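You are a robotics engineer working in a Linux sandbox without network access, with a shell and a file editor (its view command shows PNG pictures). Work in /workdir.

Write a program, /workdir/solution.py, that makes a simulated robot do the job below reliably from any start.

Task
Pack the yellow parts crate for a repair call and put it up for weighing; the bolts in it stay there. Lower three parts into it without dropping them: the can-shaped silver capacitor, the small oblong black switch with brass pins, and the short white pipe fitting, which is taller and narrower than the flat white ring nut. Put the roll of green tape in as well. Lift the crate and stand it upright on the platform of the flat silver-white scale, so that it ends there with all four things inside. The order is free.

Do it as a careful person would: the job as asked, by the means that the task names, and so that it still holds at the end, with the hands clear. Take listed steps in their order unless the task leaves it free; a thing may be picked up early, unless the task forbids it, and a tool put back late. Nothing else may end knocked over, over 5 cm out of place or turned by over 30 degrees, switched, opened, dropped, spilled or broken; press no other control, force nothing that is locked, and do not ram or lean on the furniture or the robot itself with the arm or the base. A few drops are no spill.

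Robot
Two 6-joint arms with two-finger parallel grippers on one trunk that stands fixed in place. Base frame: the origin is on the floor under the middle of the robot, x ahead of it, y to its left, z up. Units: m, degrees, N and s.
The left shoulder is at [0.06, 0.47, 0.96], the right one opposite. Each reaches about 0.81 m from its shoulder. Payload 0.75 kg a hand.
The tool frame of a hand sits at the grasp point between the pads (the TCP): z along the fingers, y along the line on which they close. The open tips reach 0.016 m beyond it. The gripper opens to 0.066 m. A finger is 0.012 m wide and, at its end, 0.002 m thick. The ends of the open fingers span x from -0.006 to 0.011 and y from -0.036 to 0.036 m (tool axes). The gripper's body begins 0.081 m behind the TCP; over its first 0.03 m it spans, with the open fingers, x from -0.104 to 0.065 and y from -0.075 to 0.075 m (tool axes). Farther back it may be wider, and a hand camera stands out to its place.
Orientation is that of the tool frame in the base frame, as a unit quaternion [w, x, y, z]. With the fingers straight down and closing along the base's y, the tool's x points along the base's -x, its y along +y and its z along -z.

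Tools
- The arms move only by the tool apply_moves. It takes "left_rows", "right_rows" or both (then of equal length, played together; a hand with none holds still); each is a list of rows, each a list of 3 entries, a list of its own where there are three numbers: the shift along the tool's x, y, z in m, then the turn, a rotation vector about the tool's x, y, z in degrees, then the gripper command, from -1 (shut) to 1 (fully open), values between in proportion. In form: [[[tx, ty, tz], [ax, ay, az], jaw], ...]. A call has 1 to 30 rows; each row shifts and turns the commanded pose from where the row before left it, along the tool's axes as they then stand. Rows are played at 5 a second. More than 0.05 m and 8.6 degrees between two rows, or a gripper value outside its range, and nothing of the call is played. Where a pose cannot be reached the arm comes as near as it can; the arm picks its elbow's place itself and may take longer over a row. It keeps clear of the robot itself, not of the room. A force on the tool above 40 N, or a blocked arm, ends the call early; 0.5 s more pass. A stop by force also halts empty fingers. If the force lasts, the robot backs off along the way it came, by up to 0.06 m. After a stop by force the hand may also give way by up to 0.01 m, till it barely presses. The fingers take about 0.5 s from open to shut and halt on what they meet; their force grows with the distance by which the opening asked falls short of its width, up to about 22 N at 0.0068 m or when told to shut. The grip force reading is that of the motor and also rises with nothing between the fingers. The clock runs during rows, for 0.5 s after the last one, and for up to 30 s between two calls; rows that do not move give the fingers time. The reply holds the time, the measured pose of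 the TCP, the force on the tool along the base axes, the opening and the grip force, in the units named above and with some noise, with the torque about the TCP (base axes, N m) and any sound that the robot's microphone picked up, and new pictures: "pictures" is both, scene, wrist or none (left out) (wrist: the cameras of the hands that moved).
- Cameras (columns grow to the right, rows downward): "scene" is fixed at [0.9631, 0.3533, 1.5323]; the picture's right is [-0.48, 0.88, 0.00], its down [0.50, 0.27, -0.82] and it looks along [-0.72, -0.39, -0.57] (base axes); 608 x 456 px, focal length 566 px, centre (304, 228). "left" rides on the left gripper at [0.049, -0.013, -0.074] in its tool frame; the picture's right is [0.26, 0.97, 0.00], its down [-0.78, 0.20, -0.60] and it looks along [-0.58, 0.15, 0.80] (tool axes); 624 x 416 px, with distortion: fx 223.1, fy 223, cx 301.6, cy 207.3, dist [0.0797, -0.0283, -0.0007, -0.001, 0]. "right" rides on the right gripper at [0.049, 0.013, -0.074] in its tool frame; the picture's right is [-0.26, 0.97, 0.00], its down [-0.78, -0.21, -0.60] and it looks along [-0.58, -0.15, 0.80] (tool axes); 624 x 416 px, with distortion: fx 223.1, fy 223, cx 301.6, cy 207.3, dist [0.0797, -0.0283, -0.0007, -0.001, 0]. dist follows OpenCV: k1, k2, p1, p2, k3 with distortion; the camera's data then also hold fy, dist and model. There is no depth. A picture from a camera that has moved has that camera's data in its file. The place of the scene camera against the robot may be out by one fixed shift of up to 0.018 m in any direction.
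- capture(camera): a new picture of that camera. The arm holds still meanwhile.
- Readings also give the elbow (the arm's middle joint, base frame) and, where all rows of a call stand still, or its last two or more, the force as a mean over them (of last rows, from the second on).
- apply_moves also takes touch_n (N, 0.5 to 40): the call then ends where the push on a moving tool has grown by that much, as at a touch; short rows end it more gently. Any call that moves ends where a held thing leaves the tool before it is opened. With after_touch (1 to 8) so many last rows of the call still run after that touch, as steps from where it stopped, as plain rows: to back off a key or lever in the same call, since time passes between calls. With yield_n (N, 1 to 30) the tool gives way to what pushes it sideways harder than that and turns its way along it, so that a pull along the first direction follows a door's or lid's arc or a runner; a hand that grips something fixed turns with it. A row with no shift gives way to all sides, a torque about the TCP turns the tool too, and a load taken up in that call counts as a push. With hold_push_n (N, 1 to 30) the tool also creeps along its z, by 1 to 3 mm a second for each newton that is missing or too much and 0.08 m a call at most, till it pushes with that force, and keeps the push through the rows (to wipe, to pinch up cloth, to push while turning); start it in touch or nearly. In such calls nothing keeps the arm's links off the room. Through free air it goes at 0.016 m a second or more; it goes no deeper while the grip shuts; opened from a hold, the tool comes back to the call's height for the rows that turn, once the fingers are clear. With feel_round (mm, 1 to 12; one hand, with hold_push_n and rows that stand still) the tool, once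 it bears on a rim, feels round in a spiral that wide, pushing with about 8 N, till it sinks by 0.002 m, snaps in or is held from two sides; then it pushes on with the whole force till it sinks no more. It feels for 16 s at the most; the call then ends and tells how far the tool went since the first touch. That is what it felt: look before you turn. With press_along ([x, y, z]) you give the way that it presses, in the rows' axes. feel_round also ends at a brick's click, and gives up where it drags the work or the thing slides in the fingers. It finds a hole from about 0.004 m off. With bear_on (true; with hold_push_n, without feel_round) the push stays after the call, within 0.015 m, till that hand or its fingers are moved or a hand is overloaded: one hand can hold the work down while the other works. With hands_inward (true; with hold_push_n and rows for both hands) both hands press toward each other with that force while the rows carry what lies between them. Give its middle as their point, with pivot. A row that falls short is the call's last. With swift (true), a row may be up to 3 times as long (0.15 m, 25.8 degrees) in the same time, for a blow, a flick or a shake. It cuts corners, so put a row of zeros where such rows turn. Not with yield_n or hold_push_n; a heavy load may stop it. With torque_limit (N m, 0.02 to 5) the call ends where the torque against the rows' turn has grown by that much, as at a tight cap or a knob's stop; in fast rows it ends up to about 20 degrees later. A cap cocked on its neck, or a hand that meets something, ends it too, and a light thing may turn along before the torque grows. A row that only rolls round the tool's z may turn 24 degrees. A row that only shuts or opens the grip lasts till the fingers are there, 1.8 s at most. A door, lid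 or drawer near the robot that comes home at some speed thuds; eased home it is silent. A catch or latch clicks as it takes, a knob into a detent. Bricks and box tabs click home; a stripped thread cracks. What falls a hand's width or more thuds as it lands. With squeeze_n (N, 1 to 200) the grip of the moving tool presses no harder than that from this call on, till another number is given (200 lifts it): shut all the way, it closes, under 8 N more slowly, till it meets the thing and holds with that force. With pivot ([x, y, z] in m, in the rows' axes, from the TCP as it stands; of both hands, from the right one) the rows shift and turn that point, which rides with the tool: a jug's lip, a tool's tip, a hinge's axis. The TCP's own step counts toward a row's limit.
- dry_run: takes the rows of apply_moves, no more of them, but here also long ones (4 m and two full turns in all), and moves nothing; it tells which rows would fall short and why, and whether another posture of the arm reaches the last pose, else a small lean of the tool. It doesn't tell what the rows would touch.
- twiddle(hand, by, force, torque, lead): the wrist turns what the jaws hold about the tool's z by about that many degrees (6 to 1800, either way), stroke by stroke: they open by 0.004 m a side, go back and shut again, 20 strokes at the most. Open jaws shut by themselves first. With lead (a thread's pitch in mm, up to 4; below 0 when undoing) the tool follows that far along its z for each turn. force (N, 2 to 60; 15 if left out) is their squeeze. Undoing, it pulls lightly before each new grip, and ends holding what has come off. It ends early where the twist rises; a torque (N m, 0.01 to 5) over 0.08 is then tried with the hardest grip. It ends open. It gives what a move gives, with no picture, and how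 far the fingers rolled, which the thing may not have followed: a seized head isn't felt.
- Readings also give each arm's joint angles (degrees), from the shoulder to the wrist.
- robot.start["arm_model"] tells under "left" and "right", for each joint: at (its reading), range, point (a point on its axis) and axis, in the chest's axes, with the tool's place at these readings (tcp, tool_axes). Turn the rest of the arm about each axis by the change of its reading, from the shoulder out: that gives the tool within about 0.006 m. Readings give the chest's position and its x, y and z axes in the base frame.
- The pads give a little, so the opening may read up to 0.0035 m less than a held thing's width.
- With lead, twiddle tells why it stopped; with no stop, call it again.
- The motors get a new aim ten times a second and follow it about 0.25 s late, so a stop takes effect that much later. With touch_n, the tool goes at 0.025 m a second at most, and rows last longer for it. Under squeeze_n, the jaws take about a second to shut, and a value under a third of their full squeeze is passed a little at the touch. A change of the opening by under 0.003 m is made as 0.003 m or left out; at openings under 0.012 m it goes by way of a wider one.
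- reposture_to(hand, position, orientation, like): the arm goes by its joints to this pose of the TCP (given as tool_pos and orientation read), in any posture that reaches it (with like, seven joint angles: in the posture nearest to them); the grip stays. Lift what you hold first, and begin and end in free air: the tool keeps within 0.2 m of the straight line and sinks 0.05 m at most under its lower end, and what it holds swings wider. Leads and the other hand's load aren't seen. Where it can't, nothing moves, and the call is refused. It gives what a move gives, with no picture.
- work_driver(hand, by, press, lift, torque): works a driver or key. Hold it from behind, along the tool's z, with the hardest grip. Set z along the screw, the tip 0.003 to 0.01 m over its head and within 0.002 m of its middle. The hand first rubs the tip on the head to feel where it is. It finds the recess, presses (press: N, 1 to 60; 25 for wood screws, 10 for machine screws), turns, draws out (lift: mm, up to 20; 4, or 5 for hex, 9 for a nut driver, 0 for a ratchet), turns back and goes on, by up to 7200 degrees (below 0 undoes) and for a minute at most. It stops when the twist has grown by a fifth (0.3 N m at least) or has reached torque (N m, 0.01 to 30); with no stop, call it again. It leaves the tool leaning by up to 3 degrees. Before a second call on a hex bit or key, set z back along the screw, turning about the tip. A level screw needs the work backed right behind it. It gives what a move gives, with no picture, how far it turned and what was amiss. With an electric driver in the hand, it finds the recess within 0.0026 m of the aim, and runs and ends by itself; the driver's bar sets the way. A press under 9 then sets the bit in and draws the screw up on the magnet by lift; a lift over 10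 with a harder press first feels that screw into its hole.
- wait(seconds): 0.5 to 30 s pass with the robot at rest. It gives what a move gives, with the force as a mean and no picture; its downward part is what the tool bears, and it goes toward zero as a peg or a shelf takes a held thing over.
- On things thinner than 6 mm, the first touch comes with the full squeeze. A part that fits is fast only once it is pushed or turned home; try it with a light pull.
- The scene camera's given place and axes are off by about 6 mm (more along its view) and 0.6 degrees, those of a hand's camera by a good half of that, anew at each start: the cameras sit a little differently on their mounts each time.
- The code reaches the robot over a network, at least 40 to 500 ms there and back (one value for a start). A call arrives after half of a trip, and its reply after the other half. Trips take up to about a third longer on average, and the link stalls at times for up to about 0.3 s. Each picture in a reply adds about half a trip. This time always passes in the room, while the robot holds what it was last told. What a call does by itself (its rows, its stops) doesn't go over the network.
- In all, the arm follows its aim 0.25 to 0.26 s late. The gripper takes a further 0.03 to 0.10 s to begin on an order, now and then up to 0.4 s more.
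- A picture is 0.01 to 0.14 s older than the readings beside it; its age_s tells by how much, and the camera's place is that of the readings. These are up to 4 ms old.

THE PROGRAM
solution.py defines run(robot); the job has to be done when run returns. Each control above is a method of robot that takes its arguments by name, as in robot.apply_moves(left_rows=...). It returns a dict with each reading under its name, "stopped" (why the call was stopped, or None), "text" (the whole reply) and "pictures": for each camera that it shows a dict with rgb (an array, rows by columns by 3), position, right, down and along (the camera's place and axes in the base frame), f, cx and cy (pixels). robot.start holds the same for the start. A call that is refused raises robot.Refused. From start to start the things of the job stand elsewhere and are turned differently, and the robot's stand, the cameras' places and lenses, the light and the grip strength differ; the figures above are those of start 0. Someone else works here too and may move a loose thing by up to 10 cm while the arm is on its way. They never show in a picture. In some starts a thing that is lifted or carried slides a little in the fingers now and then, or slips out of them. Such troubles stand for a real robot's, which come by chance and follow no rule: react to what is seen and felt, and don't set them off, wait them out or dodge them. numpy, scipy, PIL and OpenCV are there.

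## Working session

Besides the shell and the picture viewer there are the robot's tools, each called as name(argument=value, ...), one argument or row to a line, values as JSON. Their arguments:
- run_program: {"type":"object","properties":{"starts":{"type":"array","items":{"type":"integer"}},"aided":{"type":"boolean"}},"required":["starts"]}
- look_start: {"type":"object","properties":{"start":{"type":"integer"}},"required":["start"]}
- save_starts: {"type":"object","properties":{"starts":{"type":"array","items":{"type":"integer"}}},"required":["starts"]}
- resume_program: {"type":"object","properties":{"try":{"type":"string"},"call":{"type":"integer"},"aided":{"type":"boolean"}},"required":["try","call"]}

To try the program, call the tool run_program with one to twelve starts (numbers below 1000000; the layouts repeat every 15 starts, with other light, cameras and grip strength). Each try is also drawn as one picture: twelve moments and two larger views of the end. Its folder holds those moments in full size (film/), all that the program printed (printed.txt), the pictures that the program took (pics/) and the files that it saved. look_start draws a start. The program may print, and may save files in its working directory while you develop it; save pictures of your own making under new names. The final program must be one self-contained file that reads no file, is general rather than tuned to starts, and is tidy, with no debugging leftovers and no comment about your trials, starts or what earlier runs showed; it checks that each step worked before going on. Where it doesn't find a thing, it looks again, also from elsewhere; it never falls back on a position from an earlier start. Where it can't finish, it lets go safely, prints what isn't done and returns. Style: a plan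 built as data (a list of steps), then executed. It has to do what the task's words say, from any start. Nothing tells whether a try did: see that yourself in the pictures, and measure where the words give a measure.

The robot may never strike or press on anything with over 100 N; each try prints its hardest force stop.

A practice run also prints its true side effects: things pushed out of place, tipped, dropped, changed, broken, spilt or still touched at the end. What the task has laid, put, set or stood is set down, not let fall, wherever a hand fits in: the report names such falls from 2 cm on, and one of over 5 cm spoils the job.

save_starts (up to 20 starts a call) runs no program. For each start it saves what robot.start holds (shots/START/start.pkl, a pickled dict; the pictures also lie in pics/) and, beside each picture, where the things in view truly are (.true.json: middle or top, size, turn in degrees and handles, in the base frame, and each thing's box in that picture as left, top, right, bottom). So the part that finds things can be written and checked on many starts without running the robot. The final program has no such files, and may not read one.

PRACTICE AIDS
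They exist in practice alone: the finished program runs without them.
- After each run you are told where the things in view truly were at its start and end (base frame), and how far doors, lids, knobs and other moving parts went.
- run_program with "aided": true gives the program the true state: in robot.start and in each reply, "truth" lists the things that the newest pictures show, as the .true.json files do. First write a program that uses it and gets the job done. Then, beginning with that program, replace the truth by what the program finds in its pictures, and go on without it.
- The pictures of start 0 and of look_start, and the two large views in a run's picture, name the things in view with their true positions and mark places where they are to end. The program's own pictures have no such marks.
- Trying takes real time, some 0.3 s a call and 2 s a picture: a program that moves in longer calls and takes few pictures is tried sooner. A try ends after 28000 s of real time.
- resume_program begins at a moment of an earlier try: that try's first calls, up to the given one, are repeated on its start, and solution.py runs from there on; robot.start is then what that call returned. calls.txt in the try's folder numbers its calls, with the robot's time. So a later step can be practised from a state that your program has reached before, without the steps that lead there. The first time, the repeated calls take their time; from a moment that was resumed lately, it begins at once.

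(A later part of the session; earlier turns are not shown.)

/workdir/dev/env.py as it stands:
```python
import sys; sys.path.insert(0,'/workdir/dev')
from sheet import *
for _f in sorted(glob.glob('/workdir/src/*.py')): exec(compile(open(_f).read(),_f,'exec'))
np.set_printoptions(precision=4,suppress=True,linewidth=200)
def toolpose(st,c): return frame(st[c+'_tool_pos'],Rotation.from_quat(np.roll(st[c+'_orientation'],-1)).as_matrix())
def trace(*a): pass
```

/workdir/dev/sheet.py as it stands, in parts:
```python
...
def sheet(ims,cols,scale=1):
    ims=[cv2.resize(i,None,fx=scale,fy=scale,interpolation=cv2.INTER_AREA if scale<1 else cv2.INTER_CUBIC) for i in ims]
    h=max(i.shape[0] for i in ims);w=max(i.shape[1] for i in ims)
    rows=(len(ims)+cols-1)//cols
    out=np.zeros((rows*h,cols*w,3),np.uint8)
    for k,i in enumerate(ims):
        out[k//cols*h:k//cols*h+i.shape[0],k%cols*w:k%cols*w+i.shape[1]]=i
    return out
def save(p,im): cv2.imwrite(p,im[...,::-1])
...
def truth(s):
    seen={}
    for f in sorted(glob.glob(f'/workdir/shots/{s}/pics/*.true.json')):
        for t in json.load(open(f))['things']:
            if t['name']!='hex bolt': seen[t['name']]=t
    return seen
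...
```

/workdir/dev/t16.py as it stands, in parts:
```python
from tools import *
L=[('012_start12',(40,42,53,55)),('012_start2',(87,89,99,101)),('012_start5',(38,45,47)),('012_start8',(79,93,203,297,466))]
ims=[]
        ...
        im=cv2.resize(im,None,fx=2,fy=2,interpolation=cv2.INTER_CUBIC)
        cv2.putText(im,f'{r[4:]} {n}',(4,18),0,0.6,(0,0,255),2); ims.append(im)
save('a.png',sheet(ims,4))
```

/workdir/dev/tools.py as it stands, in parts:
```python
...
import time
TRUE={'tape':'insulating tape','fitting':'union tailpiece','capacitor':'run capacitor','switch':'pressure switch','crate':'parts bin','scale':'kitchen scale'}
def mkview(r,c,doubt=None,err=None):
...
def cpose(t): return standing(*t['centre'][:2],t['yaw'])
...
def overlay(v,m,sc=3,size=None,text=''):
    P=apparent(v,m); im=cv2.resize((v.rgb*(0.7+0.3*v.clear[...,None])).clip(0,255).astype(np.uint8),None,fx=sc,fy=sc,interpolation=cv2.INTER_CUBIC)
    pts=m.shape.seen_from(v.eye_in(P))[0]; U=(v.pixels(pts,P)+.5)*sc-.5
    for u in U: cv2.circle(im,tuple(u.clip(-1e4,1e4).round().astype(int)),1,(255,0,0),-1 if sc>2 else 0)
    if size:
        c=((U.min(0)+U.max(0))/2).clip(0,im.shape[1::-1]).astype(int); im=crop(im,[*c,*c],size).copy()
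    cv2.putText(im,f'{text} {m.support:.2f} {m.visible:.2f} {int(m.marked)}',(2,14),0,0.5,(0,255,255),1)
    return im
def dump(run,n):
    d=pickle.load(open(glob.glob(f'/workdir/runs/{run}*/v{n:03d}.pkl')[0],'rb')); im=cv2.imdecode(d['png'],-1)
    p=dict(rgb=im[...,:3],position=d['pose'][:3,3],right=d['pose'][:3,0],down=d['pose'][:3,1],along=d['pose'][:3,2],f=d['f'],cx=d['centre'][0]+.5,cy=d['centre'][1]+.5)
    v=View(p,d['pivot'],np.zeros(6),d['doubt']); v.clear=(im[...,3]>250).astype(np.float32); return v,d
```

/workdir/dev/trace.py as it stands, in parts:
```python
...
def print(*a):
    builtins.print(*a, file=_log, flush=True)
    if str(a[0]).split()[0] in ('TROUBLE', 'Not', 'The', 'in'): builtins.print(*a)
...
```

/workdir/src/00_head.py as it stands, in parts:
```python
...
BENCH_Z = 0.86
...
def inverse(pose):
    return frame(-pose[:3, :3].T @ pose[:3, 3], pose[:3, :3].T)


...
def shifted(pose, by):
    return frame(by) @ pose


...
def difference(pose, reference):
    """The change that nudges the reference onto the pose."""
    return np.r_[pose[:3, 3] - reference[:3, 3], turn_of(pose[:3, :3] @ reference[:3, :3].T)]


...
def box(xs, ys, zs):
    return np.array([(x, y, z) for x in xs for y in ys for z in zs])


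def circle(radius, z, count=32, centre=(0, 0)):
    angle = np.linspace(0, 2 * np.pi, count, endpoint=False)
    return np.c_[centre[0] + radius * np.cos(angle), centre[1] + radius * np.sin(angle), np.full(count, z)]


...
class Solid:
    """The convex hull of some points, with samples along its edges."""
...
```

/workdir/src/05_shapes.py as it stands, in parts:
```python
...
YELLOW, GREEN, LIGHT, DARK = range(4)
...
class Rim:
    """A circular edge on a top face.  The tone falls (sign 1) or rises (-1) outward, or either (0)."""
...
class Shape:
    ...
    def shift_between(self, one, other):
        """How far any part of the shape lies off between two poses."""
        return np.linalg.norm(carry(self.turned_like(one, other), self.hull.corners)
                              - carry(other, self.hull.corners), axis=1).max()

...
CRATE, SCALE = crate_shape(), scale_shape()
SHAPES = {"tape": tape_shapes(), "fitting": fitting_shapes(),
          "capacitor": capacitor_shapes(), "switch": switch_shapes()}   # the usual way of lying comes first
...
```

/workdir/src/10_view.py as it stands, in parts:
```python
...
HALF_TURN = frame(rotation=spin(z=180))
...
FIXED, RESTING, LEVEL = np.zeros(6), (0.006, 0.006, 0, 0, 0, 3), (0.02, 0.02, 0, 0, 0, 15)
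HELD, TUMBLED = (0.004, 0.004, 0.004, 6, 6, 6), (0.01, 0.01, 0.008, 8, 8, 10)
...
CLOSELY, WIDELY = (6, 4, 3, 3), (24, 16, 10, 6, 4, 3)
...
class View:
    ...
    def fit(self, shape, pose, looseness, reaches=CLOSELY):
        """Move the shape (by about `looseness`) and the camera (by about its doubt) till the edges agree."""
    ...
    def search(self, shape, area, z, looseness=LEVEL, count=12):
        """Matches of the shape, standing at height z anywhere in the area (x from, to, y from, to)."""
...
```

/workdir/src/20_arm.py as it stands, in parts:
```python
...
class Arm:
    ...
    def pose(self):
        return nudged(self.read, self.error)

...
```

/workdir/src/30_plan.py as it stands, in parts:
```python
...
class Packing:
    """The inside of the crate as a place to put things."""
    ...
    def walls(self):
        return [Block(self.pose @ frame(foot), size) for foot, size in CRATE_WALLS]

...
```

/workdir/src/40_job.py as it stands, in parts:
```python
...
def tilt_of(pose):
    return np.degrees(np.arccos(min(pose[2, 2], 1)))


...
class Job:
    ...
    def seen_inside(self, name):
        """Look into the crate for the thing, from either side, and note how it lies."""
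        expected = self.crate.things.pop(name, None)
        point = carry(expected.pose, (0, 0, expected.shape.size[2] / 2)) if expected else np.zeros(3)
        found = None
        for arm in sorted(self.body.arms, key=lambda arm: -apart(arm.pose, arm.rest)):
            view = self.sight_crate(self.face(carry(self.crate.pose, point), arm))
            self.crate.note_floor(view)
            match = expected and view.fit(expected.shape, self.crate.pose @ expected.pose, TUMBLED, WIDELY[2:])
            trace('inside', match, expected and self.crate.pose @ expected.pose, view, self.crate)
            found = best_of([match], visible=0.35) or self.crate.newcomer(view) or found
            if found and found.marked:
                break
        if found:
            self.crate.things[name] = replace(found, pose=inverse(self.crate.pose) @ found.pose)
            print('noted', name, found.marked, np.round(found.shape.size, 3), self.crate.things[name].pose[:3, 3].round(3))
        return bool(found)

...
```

View /workdir/dev/a.png

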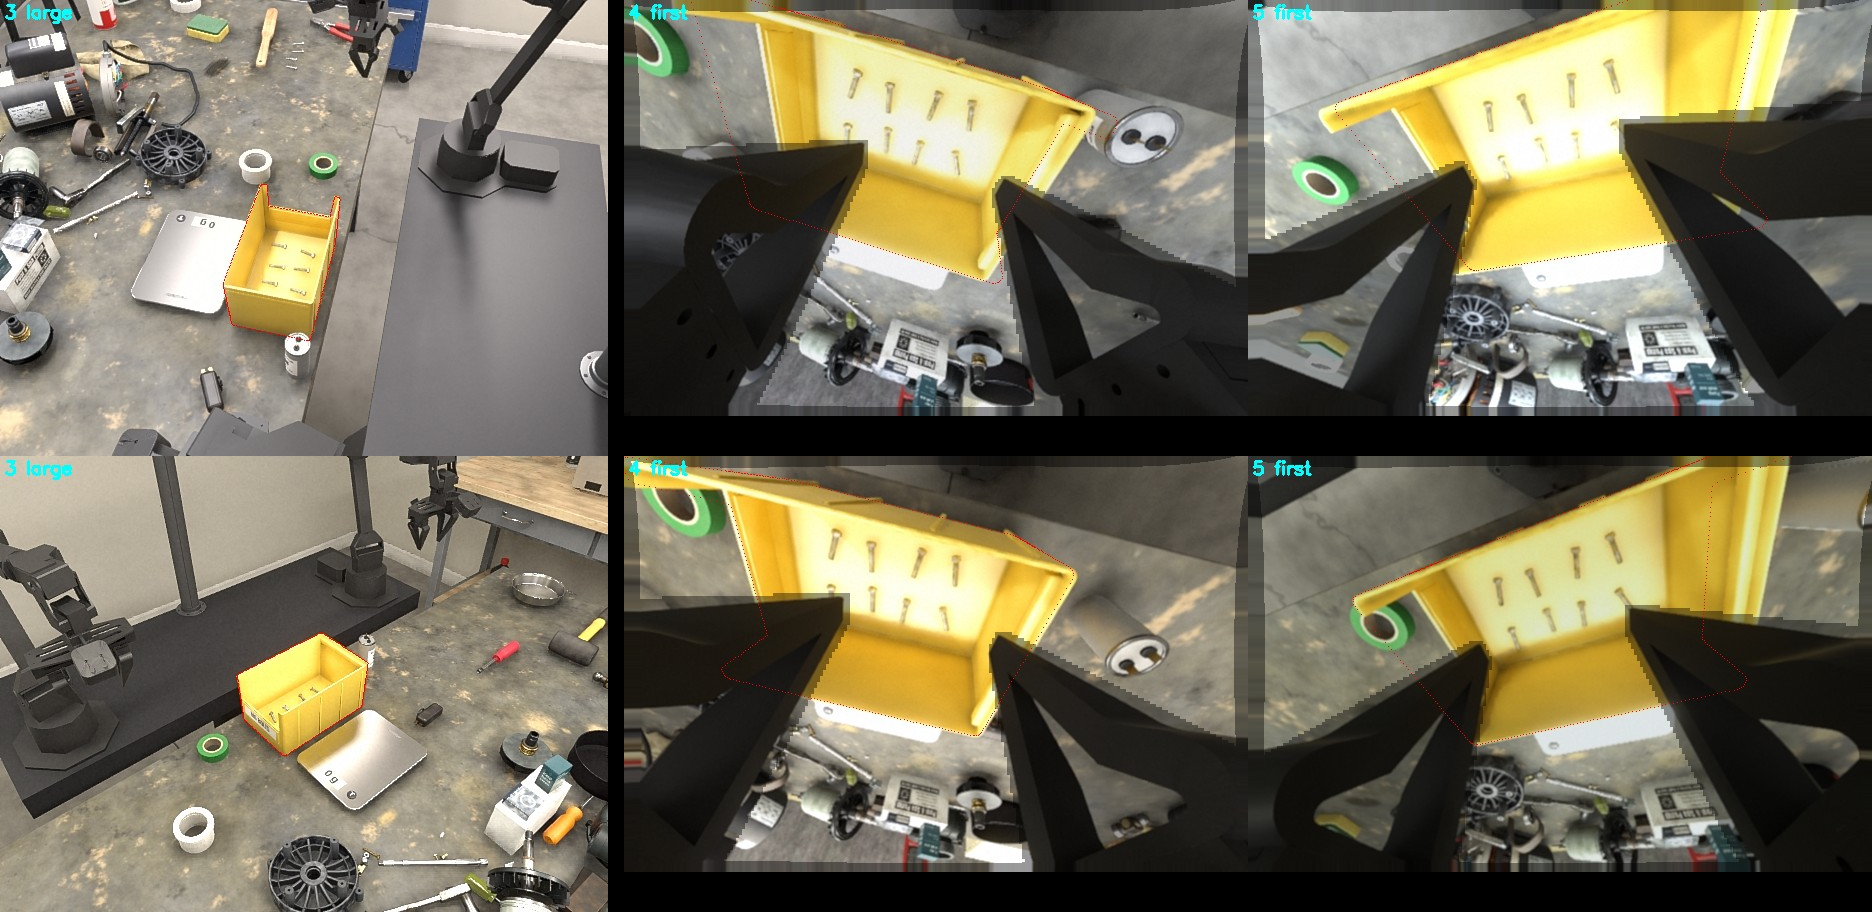

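```bash
cd /workdir/dev; python3 - <<'E'
from tools import *
for s in (2,5,8,12): t=truth(s)['parts bin']; print(s,t['centre'],t['yaw'])
E
```

```text
2 [0.354, -0.056, 0.922] -13.0
5 [0.37, -0.1, 0.922] 0.0
8 [0.37, -0.05, 0.922] 0.0
12 [0.37, -0.05, 0.922] 0.0
```

```bash
cd /workdir/dev; cat > t17.py <<'E'
from tools import *
K=np.array([1e3,1e3,1e3,1,1,1])
for s in (2,5,8,12):
    T=cpose(truth(s)['parts bin'])
    v0,d0=dump(f'012_start{s}',3); P=d0['found']
    print(s,'scene',(difference(P,T)*K).round(1))
    for n,loose in ((4,LEVEL),(5,RESTING)):
        v,d=dump(f'012_start{s}',n)
        ms=[]
        for off in ((0,0),(.012,0),(-.012,0),(0,.012),(0,-.012)):
            for reach in ((40,*WIDELY),WIDELY):
                m=v.fit(CRATE,shifted(P,(*off,0)),loose,reach); ms.append(m)
        print('  ',n,[f'{m.support:.2f}' for m in ms])
        for m in (ms[0],max(ms,key=lambda m:m.quality)):
            print('      ',f'{m.support:.2f} {m.visible:.2f}',(difference(m.pose,T)*K).round(1),(m.correction*K).round(1))
        P=ms[0].pose
E
OPENBLAS_NUM_THREADS=1 python3 t17.py
```

```text
2 scene [-15.    7.2   0.    0.    0.    0.6]
   4 ['0.88', '0.88', '0.88', '0.88', '0.88', '0.88', '0.88', '0.88', '0.88', '0.88']
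       0.88 0.77 [-0.9  2.4  0.   0.   0.   2.7] [-0.9  0.3  0.6 -0.3 -0.2 -0.3]
       0.88 0.77 [-0.9  2.4  0.   0.   0.   2.7] [-0.9  0.3  0.6 -0.3 -0.2 -0.3]
   5 ['0.64', '0.63', '0.63', '0.63', '0.62', '0.62', '0.62', '0.62', '0.63', '0.63']
       0.64 0.81 [1.  0.1 0.  0.  0.  1.5] [-1.3  1.5  1.8  1.6  1.3  1.4]
       0.64 0.81 [1.  0.1 0.  0.  0.  1.5] [-1.3  1.5  1.8  1.6  1.3  1.4]
5 scene [-0.7 17.7  0.   0.   0.  -0.4]
   4 ['0.99', '0.99', '0.99', '0.38', '0.99', '0.99', '0.99', '0.36', '0.99', '0.99']
       0.99 0.46 [-2.9  2.6  0.   0.   0.  -0.4] [ 0.1  0.9 -4.   3.6 -2.   0.2]
       0.99 0.46 [-2.9  2.6  0.   0.   0.  -0.4] [ 0.1  0.9 -4.   3.6 -2.   0.2]
   5 ['0.69', '0.69', '0.62', '0.62', '0.66', '0.66', '0.70', '0.64', '0.67', '0.68']
       0.69 0.68 [-0.8  0.9  0.   0.   0.  -0.2] [-1.5  1.1 -0.6  0.3 -2.  -0.1]
       0.70 0.68 [-0.8  6.2  0.   0.   0.   0.2] [-1.5  5.8 -0.5  0.4 -2.   0.3]
8 scene [-11.6  -3.8   0.    0.    0.   -0.6]
   4 ['0.57', '0.57', '0.62', '0.60', '0.57', '0.57', '0.57', '0.57', '0.58', '0.59']
       0.57 0.74 [-3.6 -3.5  0.   0.   0.   1.2] [-0.5 -0.  -3.3  2.8 -1.2 -0.3]
       0.62 0.74 [-2.5 -3.5  0.   0.   0.   1.5] [ 0.2 -0.  -3.5  2.8 -1.3 -0. ]
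   5 ['0.77', '0.77', '0.81', '0.81', '0.77', '0.77', '0.89', '0.89', '0.77', '0.77']
       0.77 0.55 [-5.9 -4.4  0.   0.   0.   1.2] [ 1.6  0.6  8.6 -1.4  3.6  0.3]
       0.89 0.54 [-3.8  6.1  0.   0.   0.   1.3] [ 0.1  1.6  3.5 -1.4  0.5  0.3]
12 scene [-21.4  15.4   0.    0.    0.    0.2]
   4 ['0.87', '0.88', '0.87', '0.87', '0.87', '0.88', '0.88', '0.41', '0.87', '0.87']
       0.87 0.80 [-1.5  2.1  0.   0.   0.   3.3] [-1.2  0.8  0.   1.9 -2.  -0.3]
       0.88 0.80 [-1.4  3.   0.   0.   0.   3.4] [-1.3  1.5  0.   1.9 -2.  -0.2]
   5 ['0.78', '0.79', '0.73', '0.73', '0.84', '0.84', '0.78', '0.78', '0.67', '0.67']
       0.78 0.57 [-2.1  4.5  0.   0.   0.   3.6] [ 0.4 -1.7  4.1  0.7  2.6 -0.7]
       0.84 0.57 [-7.2  5.   0.   0.   0.   3.5] [-4.4 -2.   4.9  0.7  2.9 -0.7]
```

```bash
cd /workdir/dev; cat > t18.py <<'E'
from tools import *
L=[('012_start2',22,'switch'),('012_start2',24,'switch'),('012_start2',64,'tape'),('012_start2',87,'capacitor'),('012_start2',89,'capacitor'),('012_start2',99,'fitting'),('012_start2',101,'fitting'),
('012_start12',26,'switch'),('012_start12',33,'tape'),('012_start12',40,'capacitor'),('012_start12',42,'capacitor'),('012_start12',53,'fitting'),('012_start12',55,'fitting'),
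('012_start5',23,'switch'),('012_start5',31,'tape'),('012_start5',38,'capacitor'),('012_start5',45,'fitting'),('012_start5',47,'fitting'),
('012_start8',79,'capacitor'),('012_start8',81,'capacitor'),('012_start8',93,'fitting'),('012_start8',95,'fitting'),('012_start8',203,'switch'),('012_start8',205,'switch'),('012_start8',297,'tape'),('012_start8',299,'tape')]
def prep(r,n):
    v,d=dump(r,n); C=Packing(); C.pose=d['crate']@(HALF_TURN if r[-2:] in('12','t8') else np.eye(4))
    v.blinds=[(Solid(box((-x,x),(-y,y),(0,z)),spacing=1),w.pose) for w in C.walls() for x,y,z in [w.size]]
    return v,d,C
exec(open('/workdir/src/00_head.py').read().split('def box')[1].join(['def box','']).split('def circle')[0])
if __name__=='__main__':
  ims=[]
  for r,n,name in L:
    v,d,C=prep(r,n); t=time.time()
    ms=[m for sh in SHAPES[name] for m in v.search(sh,(C.pose[0,3]-.075,C.pose[0,3]+.075,C.pose[1,3]-.11,C.pose[1,3]+.11),BENCH_Z+.011,TUMBLED,6)]
    ms=sorted(ms,key=lambda m:-m.quality)[:4]
    ms+= [v.fit(m.shape,m.pose,TUMBLED,WIDELY[1:]) for m in ms]
    m=max(ms,key=lambda m:m.quality)
    print(r,n,name,SHAPES[name].index(m.shape),f'{m.support:.2f} {m.visible:.2f} {m.marked}',(inverse(C.pose)@m.pose)[:3,3].round(3),round(tilt_of(m.pose)),f'{time.time()-t:.1f}s')
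    ims.append(overlay(v,m,2,300,f'{r[4:]} {n}'))
  save('a.png',sheet(ims,6))
E
OPENBLAS_NUM_THREADS=1 python3 t18.py
```

```text
012_start2 22 switch 0 0.69 1.00 True [0.023 0.004 0.01 ] 4 0.8s
012_start2 24 switch 0 0.75 1.00 True [0.022 0.005 0.012] 13 0.7s
012_start2 64 tape 0 1.00 1.00 True [ 0.035 -0.043  0.01 ] 10 0.4s
012_start2 87 capacitor 1 0.78 1.00 True [0.033 0.062 0.011] 5 0.5s
012_start2 89 capacitor 1 0.74 1.00 True [0.033 0.059 0.013] 1 0.4s
012_start2 99 fitting 0 0.97 1.00 True [-0.011 -0.066  0.017] 15 0.6s
012_start2 101 fitting 0 0.98 1.00 True [-0.015 -0.066  0.018] 13 0.6s
012_start12 26 switch 0 0.73 1.00 True [ 0.018  0.021 -0.001] 13 0.8s
012_start12 33 tape 0 0.88 1.00 True [ 0.032 -0.043  0.012] 10 0.3s
012_start12 40 capacitor 0 0.61 1.00 True [-0.015  0.088  0.009] 8 0.5s
012_start12 42 capacitor 0 0.65 1.00 True [-0.026  0.08   0.017] 8 0.5s
012_start12 53 fitting 0 1.00 0.93 True [-0.033 -0.064  0.008] 0 0.6s
012_start12 55 fitting 0 1.00 0.82 True [-0.031 -0.089  0.007] 1 0.5s
012_start5 23 switch 0 0.75 1.00 True [ 0.02  -0.041  0.007] 5 0.8s
012_start5 31 tape 0 1.00 1.00 True [0.034 0.039 0.01 ] 9 0.4s
012_start5 38 capacitor 0 0.77 1.00 True [-0.02   0.047  0.015] 9 0.5s
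012_start5 45 fitting 0 0.94 1.00 True [-0.008 -0.045  0.018] 34 0.6s
012_start5 47 fitting 2 0.66 1.00 True [-0.021 -0.037  0.016] 25 0.6s
012_start8 79 capacitor 1 0.53 1.00 True [-0.021 -0.103  0.038] 8 0.5s
012_start8 81 capacitor 0 0.66 0.94 True [-0.033  0.087  0.014] 5 0.5s
012_start8 93 fitting 0 0.99 0.97 True [-0.023 -0.06   0.011] 8 0.5s
012_start8 95 fitting 0 0.94 1.00 True [-0.024 -0.033  0.011] 9 0.6s
012_start8 203 switch 0 0.78 0.94 True [0.033 0.031 0.002] 3 0.8s
012_start8 205 switch 0 0.76 0.89 True [ 0.02  -0.001  0.017] 6 0.7s
012_start8 297 tape 1 0.51 1.00 True [ 0.004 -0.051 -0.003] 1 0.4s
012_start8 299 tape 1 0.43 1.00 True [ 0.004 -0.035  0.002] 5 0.3s
```

View /workdir/dev/a.png

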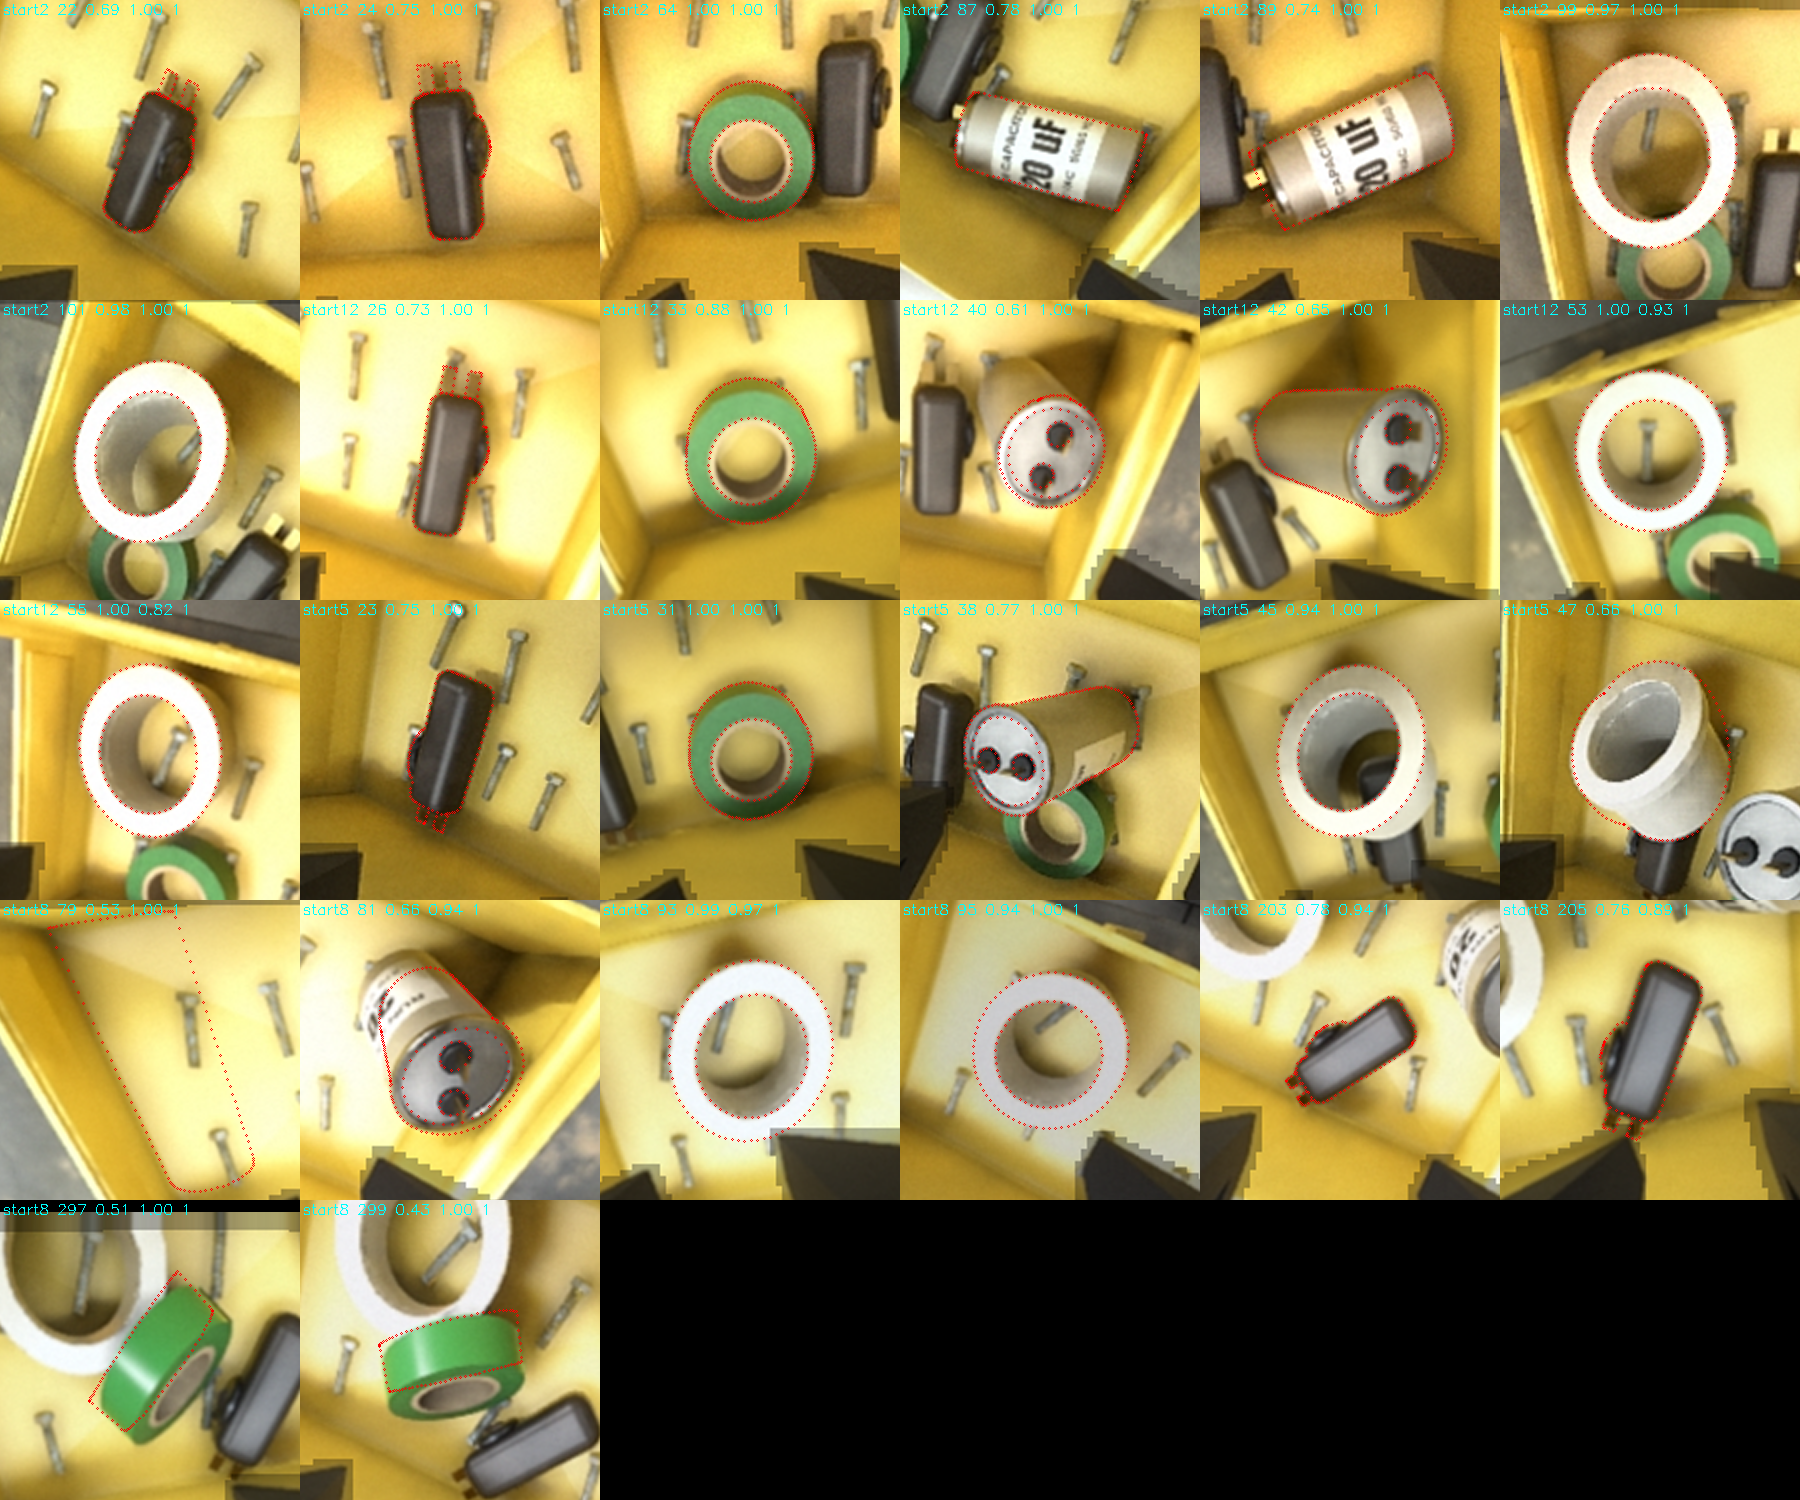

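```bash
cd /workdir/dev; cat > t19.py <<'E'
from tools import *
import re
K=np.array([1e3,1e3,1e3,1,1,1])
ims=[]
flat=SHAPES['tape'][0]
flat2=replace(flat,edges=[Rim(0.031,0.019,GREEN),flat.edges[1]])
flat3=replace(flat,edges=[Rim(0.031,0.019,GREEN),*flat.edges])
for r in ('012_start2','012_start12','012_start5','012_start8'):
    name=None; first=False; c=0
    for l in open(f'/workdir/runs/{r}/log.txt'):
        if l.startswith('gap '): name=l.split()[1]; first=True
        if ' held ' in l and first:
            first=False; n=int(l.split()[0]); v,d=dump(r,n); v.doubt=FIXED
            shs=[flat,flat2,flat3] if name=='tape' else SHAPES[name][:2 if name in('switch','fitting') else 1]
            best=None
            for sh in shs:
                for reach in (CLOSELY,WIDELY[2:],WIDELY):
                    m=v.fit(sh,d['expected'],HELD,reach)
                    if name=='tape' or best is None or m.support>best.support-0.1: print(r,n,name,shs.index(sh),len(reach),reach[0],f'{m.support:.2f} {m.visible:.2f}',(difference(m.pose,d['expected'])*K).round(0),f"{1000*sh.shift_between(m.pose,d['expected']):.0f}")
                    if best is None or m.support>best.support: best=m
            ims.append(overlay(v,best,1,320,f'{r[4:]} {n}'))
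save('a.png',sheet(ims,6))
E
OPENBLAS_NUM_THREADS=1 python3 t19.py | sed 's/ \+/ /g; s/\. / /g; s/012_start//'
```

```text
2 16 switch 0 4 6 0.58 0.76 [-2 -0 2 -1 3 1.] 5
2 16 switch 0 4 10 0.57 0.76 [-2 -0 2 -1 3 2.] 4
2 16 switch 0 6 24 0.55 0.76 [-2 -1 2 -2 3 1.] 5
2 29 tape 0 4 6 0.87 0.59 [ 1 -1 -1 1 -0 -3.] 2
2 29 tape 0 4 10 0.89 0.59 [ 1 -1 -1 1 -0 -1.] 2
2 29 tape 0 6 24 0.70 0.58 [ 5 -1 -1 0 -10 -2.] 8
2 29 tape 1 4 6 1.00 0.54 [ 1 -1 -1 1 1 -0.] 2
2 29 tape 1 4 10 1.00 0.54 [ 1 -1 -1 1 1 -0.] 2
2 29 tape 1 6 24 1.00 0.54 [ 1 -1 -1 1 1 -0.] 2
2 29 tape 2 4 6 0.90 0.58 [ 1 -1 -1 1 0 -2.] 2
2 29 tape 2 4 10 0.92 0.58 [ 1 -1 -1 1 1 -0.] 2
2 29 tape 2 6 24 0.86 0.57 [ 1 -1 -1 1 -0 -4.] 2
2 71 capacitor 0 4 6 0.51 0.79 [ 1 1 -1 3 -0 1.] 5
2 71 capacitor 0 4 10 0.57 0.80 [ 2 2 -1 6 -1 -0.] 8
2 71 capacitor 0 6 24 0.59 0.94 [ 1 -4 -1 8 -3 -0.] 19
2 93 fitting 0 4 6 0.78 0.49 [ 2 0 -3 0 -0 -0.] 4
2 93 fitting 0 4 10 0.78 0.49 [ 2 0 -3 0 -0 0.] 4
2 93 fitting 0 6 24 0.78 0.49 [ 2 0 -3 0 -0 0.] 4
12 15 switch 0 4 6 0.87 0.75 [ 1 -0 -0 -3 -1 -1.] 2
12 15 switch 0 4 10 0.85 0.75 [ 1 -0 -0 -3 -1 -1.] 2
12 15 switch 0 6 24 0.85 0.75 [ 1 -0 -0 -3 -1 -1.] 2
12 30 tape 0 4 6 0.98 0.57 [ 1 -0 0 -0 0 -1.] 1
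12 30 tape 0 4 10 0.98 0.57 [ 1 -0 0 -0 0 -2.] 1
12 30 tape 0 6 24 0.98 0.57 [ 1 -0 0 -0 0 -1.] 1
12 30 tape 1 4 6 0.93 0.52 [ 1 -0 0 0 1 -0.] 1
12 30 tape 1 4 10 0.93 0.52 [ 1 -0 0 -0 1 -0.] 1
12 30 tape 1 6 24 0.93 0.52 [ 1 -0 0 0 1 -0.] 1
12 30 tape 2 4 6 0.95 0.57 [ 1 -0 0 -0 0 -1.] 1
12 30 tape 2 4 10 0.95 0.57 [ 1 -0 0 -0 0 -1.] 1
12 30 tape 2 6 24 0.94 0.57 [ 1 -0 0 -0 0 -1.] 1
12 37 capacitor 0 4 6 0.71 0.78 [ 0 -1 -1 -0 -1 1.] 2
12 37 capacitor 0 4 10 0.67 0.78 [ 0 -1 -1 -0 -1 1.] 2
12 37 capacitor 0 6 24 0.69 0.78 [ 0 -1 -1 -0 -1 1.] 2
12 47 fitting 0 4 6 0.71 0.52 [ 3 3 -1 1 -4 -0.] 5
12 47 fitting 0 4 10 0.68 0.52 [ 3 3 -1 1 -4 -0.] 5
12 47 fitting 0 6 24 0.69 0.52 [ 3 3 -1 1 -4 -0.] 5
5 16 switch 0 4 6 0.72 0.61 [-0 -0 1 -0 2 1.] 3
5 16 switch 0 4 10 0.66 0.63 [ 0 1 2 0 -1 2.] 4
5 16 switch 0 6 24 0.66 0.63 [ 0 1 2 0 -1 2.] 4
5 28 tape 0 4 6 1.00 0.59 [ 2 1 -1 1 -0 -1.] 2
5 28 tape 0 4 10 1.00 0.59 [ 2 1 -1 1 -0 -2.] 2
5 28 tape 0 6 24 1.00 0.59 [ 2 1 -1 1 -0 -2.] 2
5 28 tape 1 4 6 0.93 0.54 [ 1 1 -1 1 1 -0.] 3
5 28 tape 1 4 10 0.93 0.54 [ 1 1 -1 1 1 -0.] 3
5 28 tape 1 6 24 0.93 0.54 [ 1 1 -1 1 1 -0.] 3
5 28 tape 2 4 6 0.97 0.58 [ 2 1 -1 1 0 -0.] 3
5 28 tape 2 4 10 0.97 0.59 [ 2 1 -1 1 0 -1.] 2
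5 28 tape 2 6 24 0.97 0.58 [ 2 1 -1 1 0 -1.] 3
5 35 capacitor 0 4 6 0.62 0.79 [ 1 1 2 -0 -1 6.] 4
5 35 capacitor 0 4 10 0.64 0.79 [ 2 1 2 -1 -1 5.] 4
5 35 capacitor 0 6 24 0.65 0.79 [ 2 1 2 -1 -1 5.] 4
5 42 fitting 0 4 6 0.75 0.51 [ 0 1 -0 -1 -1 0.] 2
5 42 fitting 0 4 10 0.74 0.51 [ 1 1 -0 -1 -2 0.] 3
5 42 fitting 0 6 24 0.74 0.51 [ 1 1 -0 -1 -2 0.] 3
8 24 switch 0 4 6 0.93 0.51 [-0 -2 1 2 -1 1.] 4
8 24 switch 0 4 10 0.93 0.51 [-0 -2 1 2 -1 1.] 4
8 24 switch 0 6 24 0.93 0.51 [-0 -2 1 2 -1 1.] 4
8 50 tape 0 4 6 0.96 0.51 [ 1 0 0 -1 -0 -0.] 1
8 50 tape 0 4 10 0.95 0.51 [ 1 0 0 -1 -0 -1.] 1
8 50 tape 0 6 24 0.95 0.51 [ 1 0 0 -1 -0 -1.] 1
8 50 tape 1 4 6 1.00 0.46 [ 1 0 -0 -0 0 0.] 1
8 50 tape 1 4 10 1.00 0.46 [ 1 0 -0 -0 0 0.] 1
8 50 tape 1 6 24 1.00 0.46 [ 1 0 -0 -0 0 0.] 1
8 50 tape 2 4 6 0.97 0.50 [ 1 0 0 -0 -0 -0.] 1
8 50 tape 2 4 10 0.96 0.50 [ 1 0 0 -0 -0 -1.] 1
8 50 tape 2 6 24 0.96 0.50 [ 1 0 0 -1 0 -1.] 1
8 66 capacitor 0 4 6 0.68 0.78 [ 2 -1 -3 0 0 0.] 4
8 66 capacitor 0 4 10 0.64 0.76 [ 2 -1 -4 0 0 0.] 4
8 66 capacitor 0 6 24 0.64 0.76 [ 2 -1 -4 0 0 -0.] 4
8 87 fitting 0 4 6 0.80 0.47 [ 3 -4 -11 -2 -1 0.] 13
8 87 fitting 0 4 10 0.80 0.47 [ 3 -3 -11 -2 -1 0.] 13
8 87 fitting 0 6 24 0.77 0.47 [ 3 -3 -11 -2 -1 1.] 13
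8 192 switch 0 4 6 0.82 0.52 [ 2 -0 -0 1 1 0.] 3
8 192 switch 0 4 10 0.81 0.51 [ 2 -0 -0 1 1 0.] 3
8 192 switch 0 6 24 0.90 0.49 [ 2 -0 4 3 -9 -1.] 11
8 294 tape 0 4 6 0.97 0.51 [-1 3 1 0 -0 2.] 4
8 294 tape 0 4 10 0.99 0.51 [-1 3 1 -0 -0 3.] 4
8 294 tape 0 6 24 0.97 0.51 [-1 3 1 0 -0 2.] 4
8 294 tape 1 4 6 1.00 0.50 [-1 3 1 0 -0 0.] 4
8 294 tape 1 4 10 1.00 0.50 [-1 3 1 0 -0 0.] 4
8 294 tape 1 6 24 1.00 0.50 [-1 3 1 0 -0 0.] 4
8 294 tape 2 4 6 0.98 0.51 [-1 3 1 0 -0 1.] 4
8 294 tape 2 4 10 0.98 0.50 [-1 3 1 0 -0 2.] 4
8 294 tape 2 6 24 0.98 0.50 [-1 3 1 0 -0 2.] 4
```

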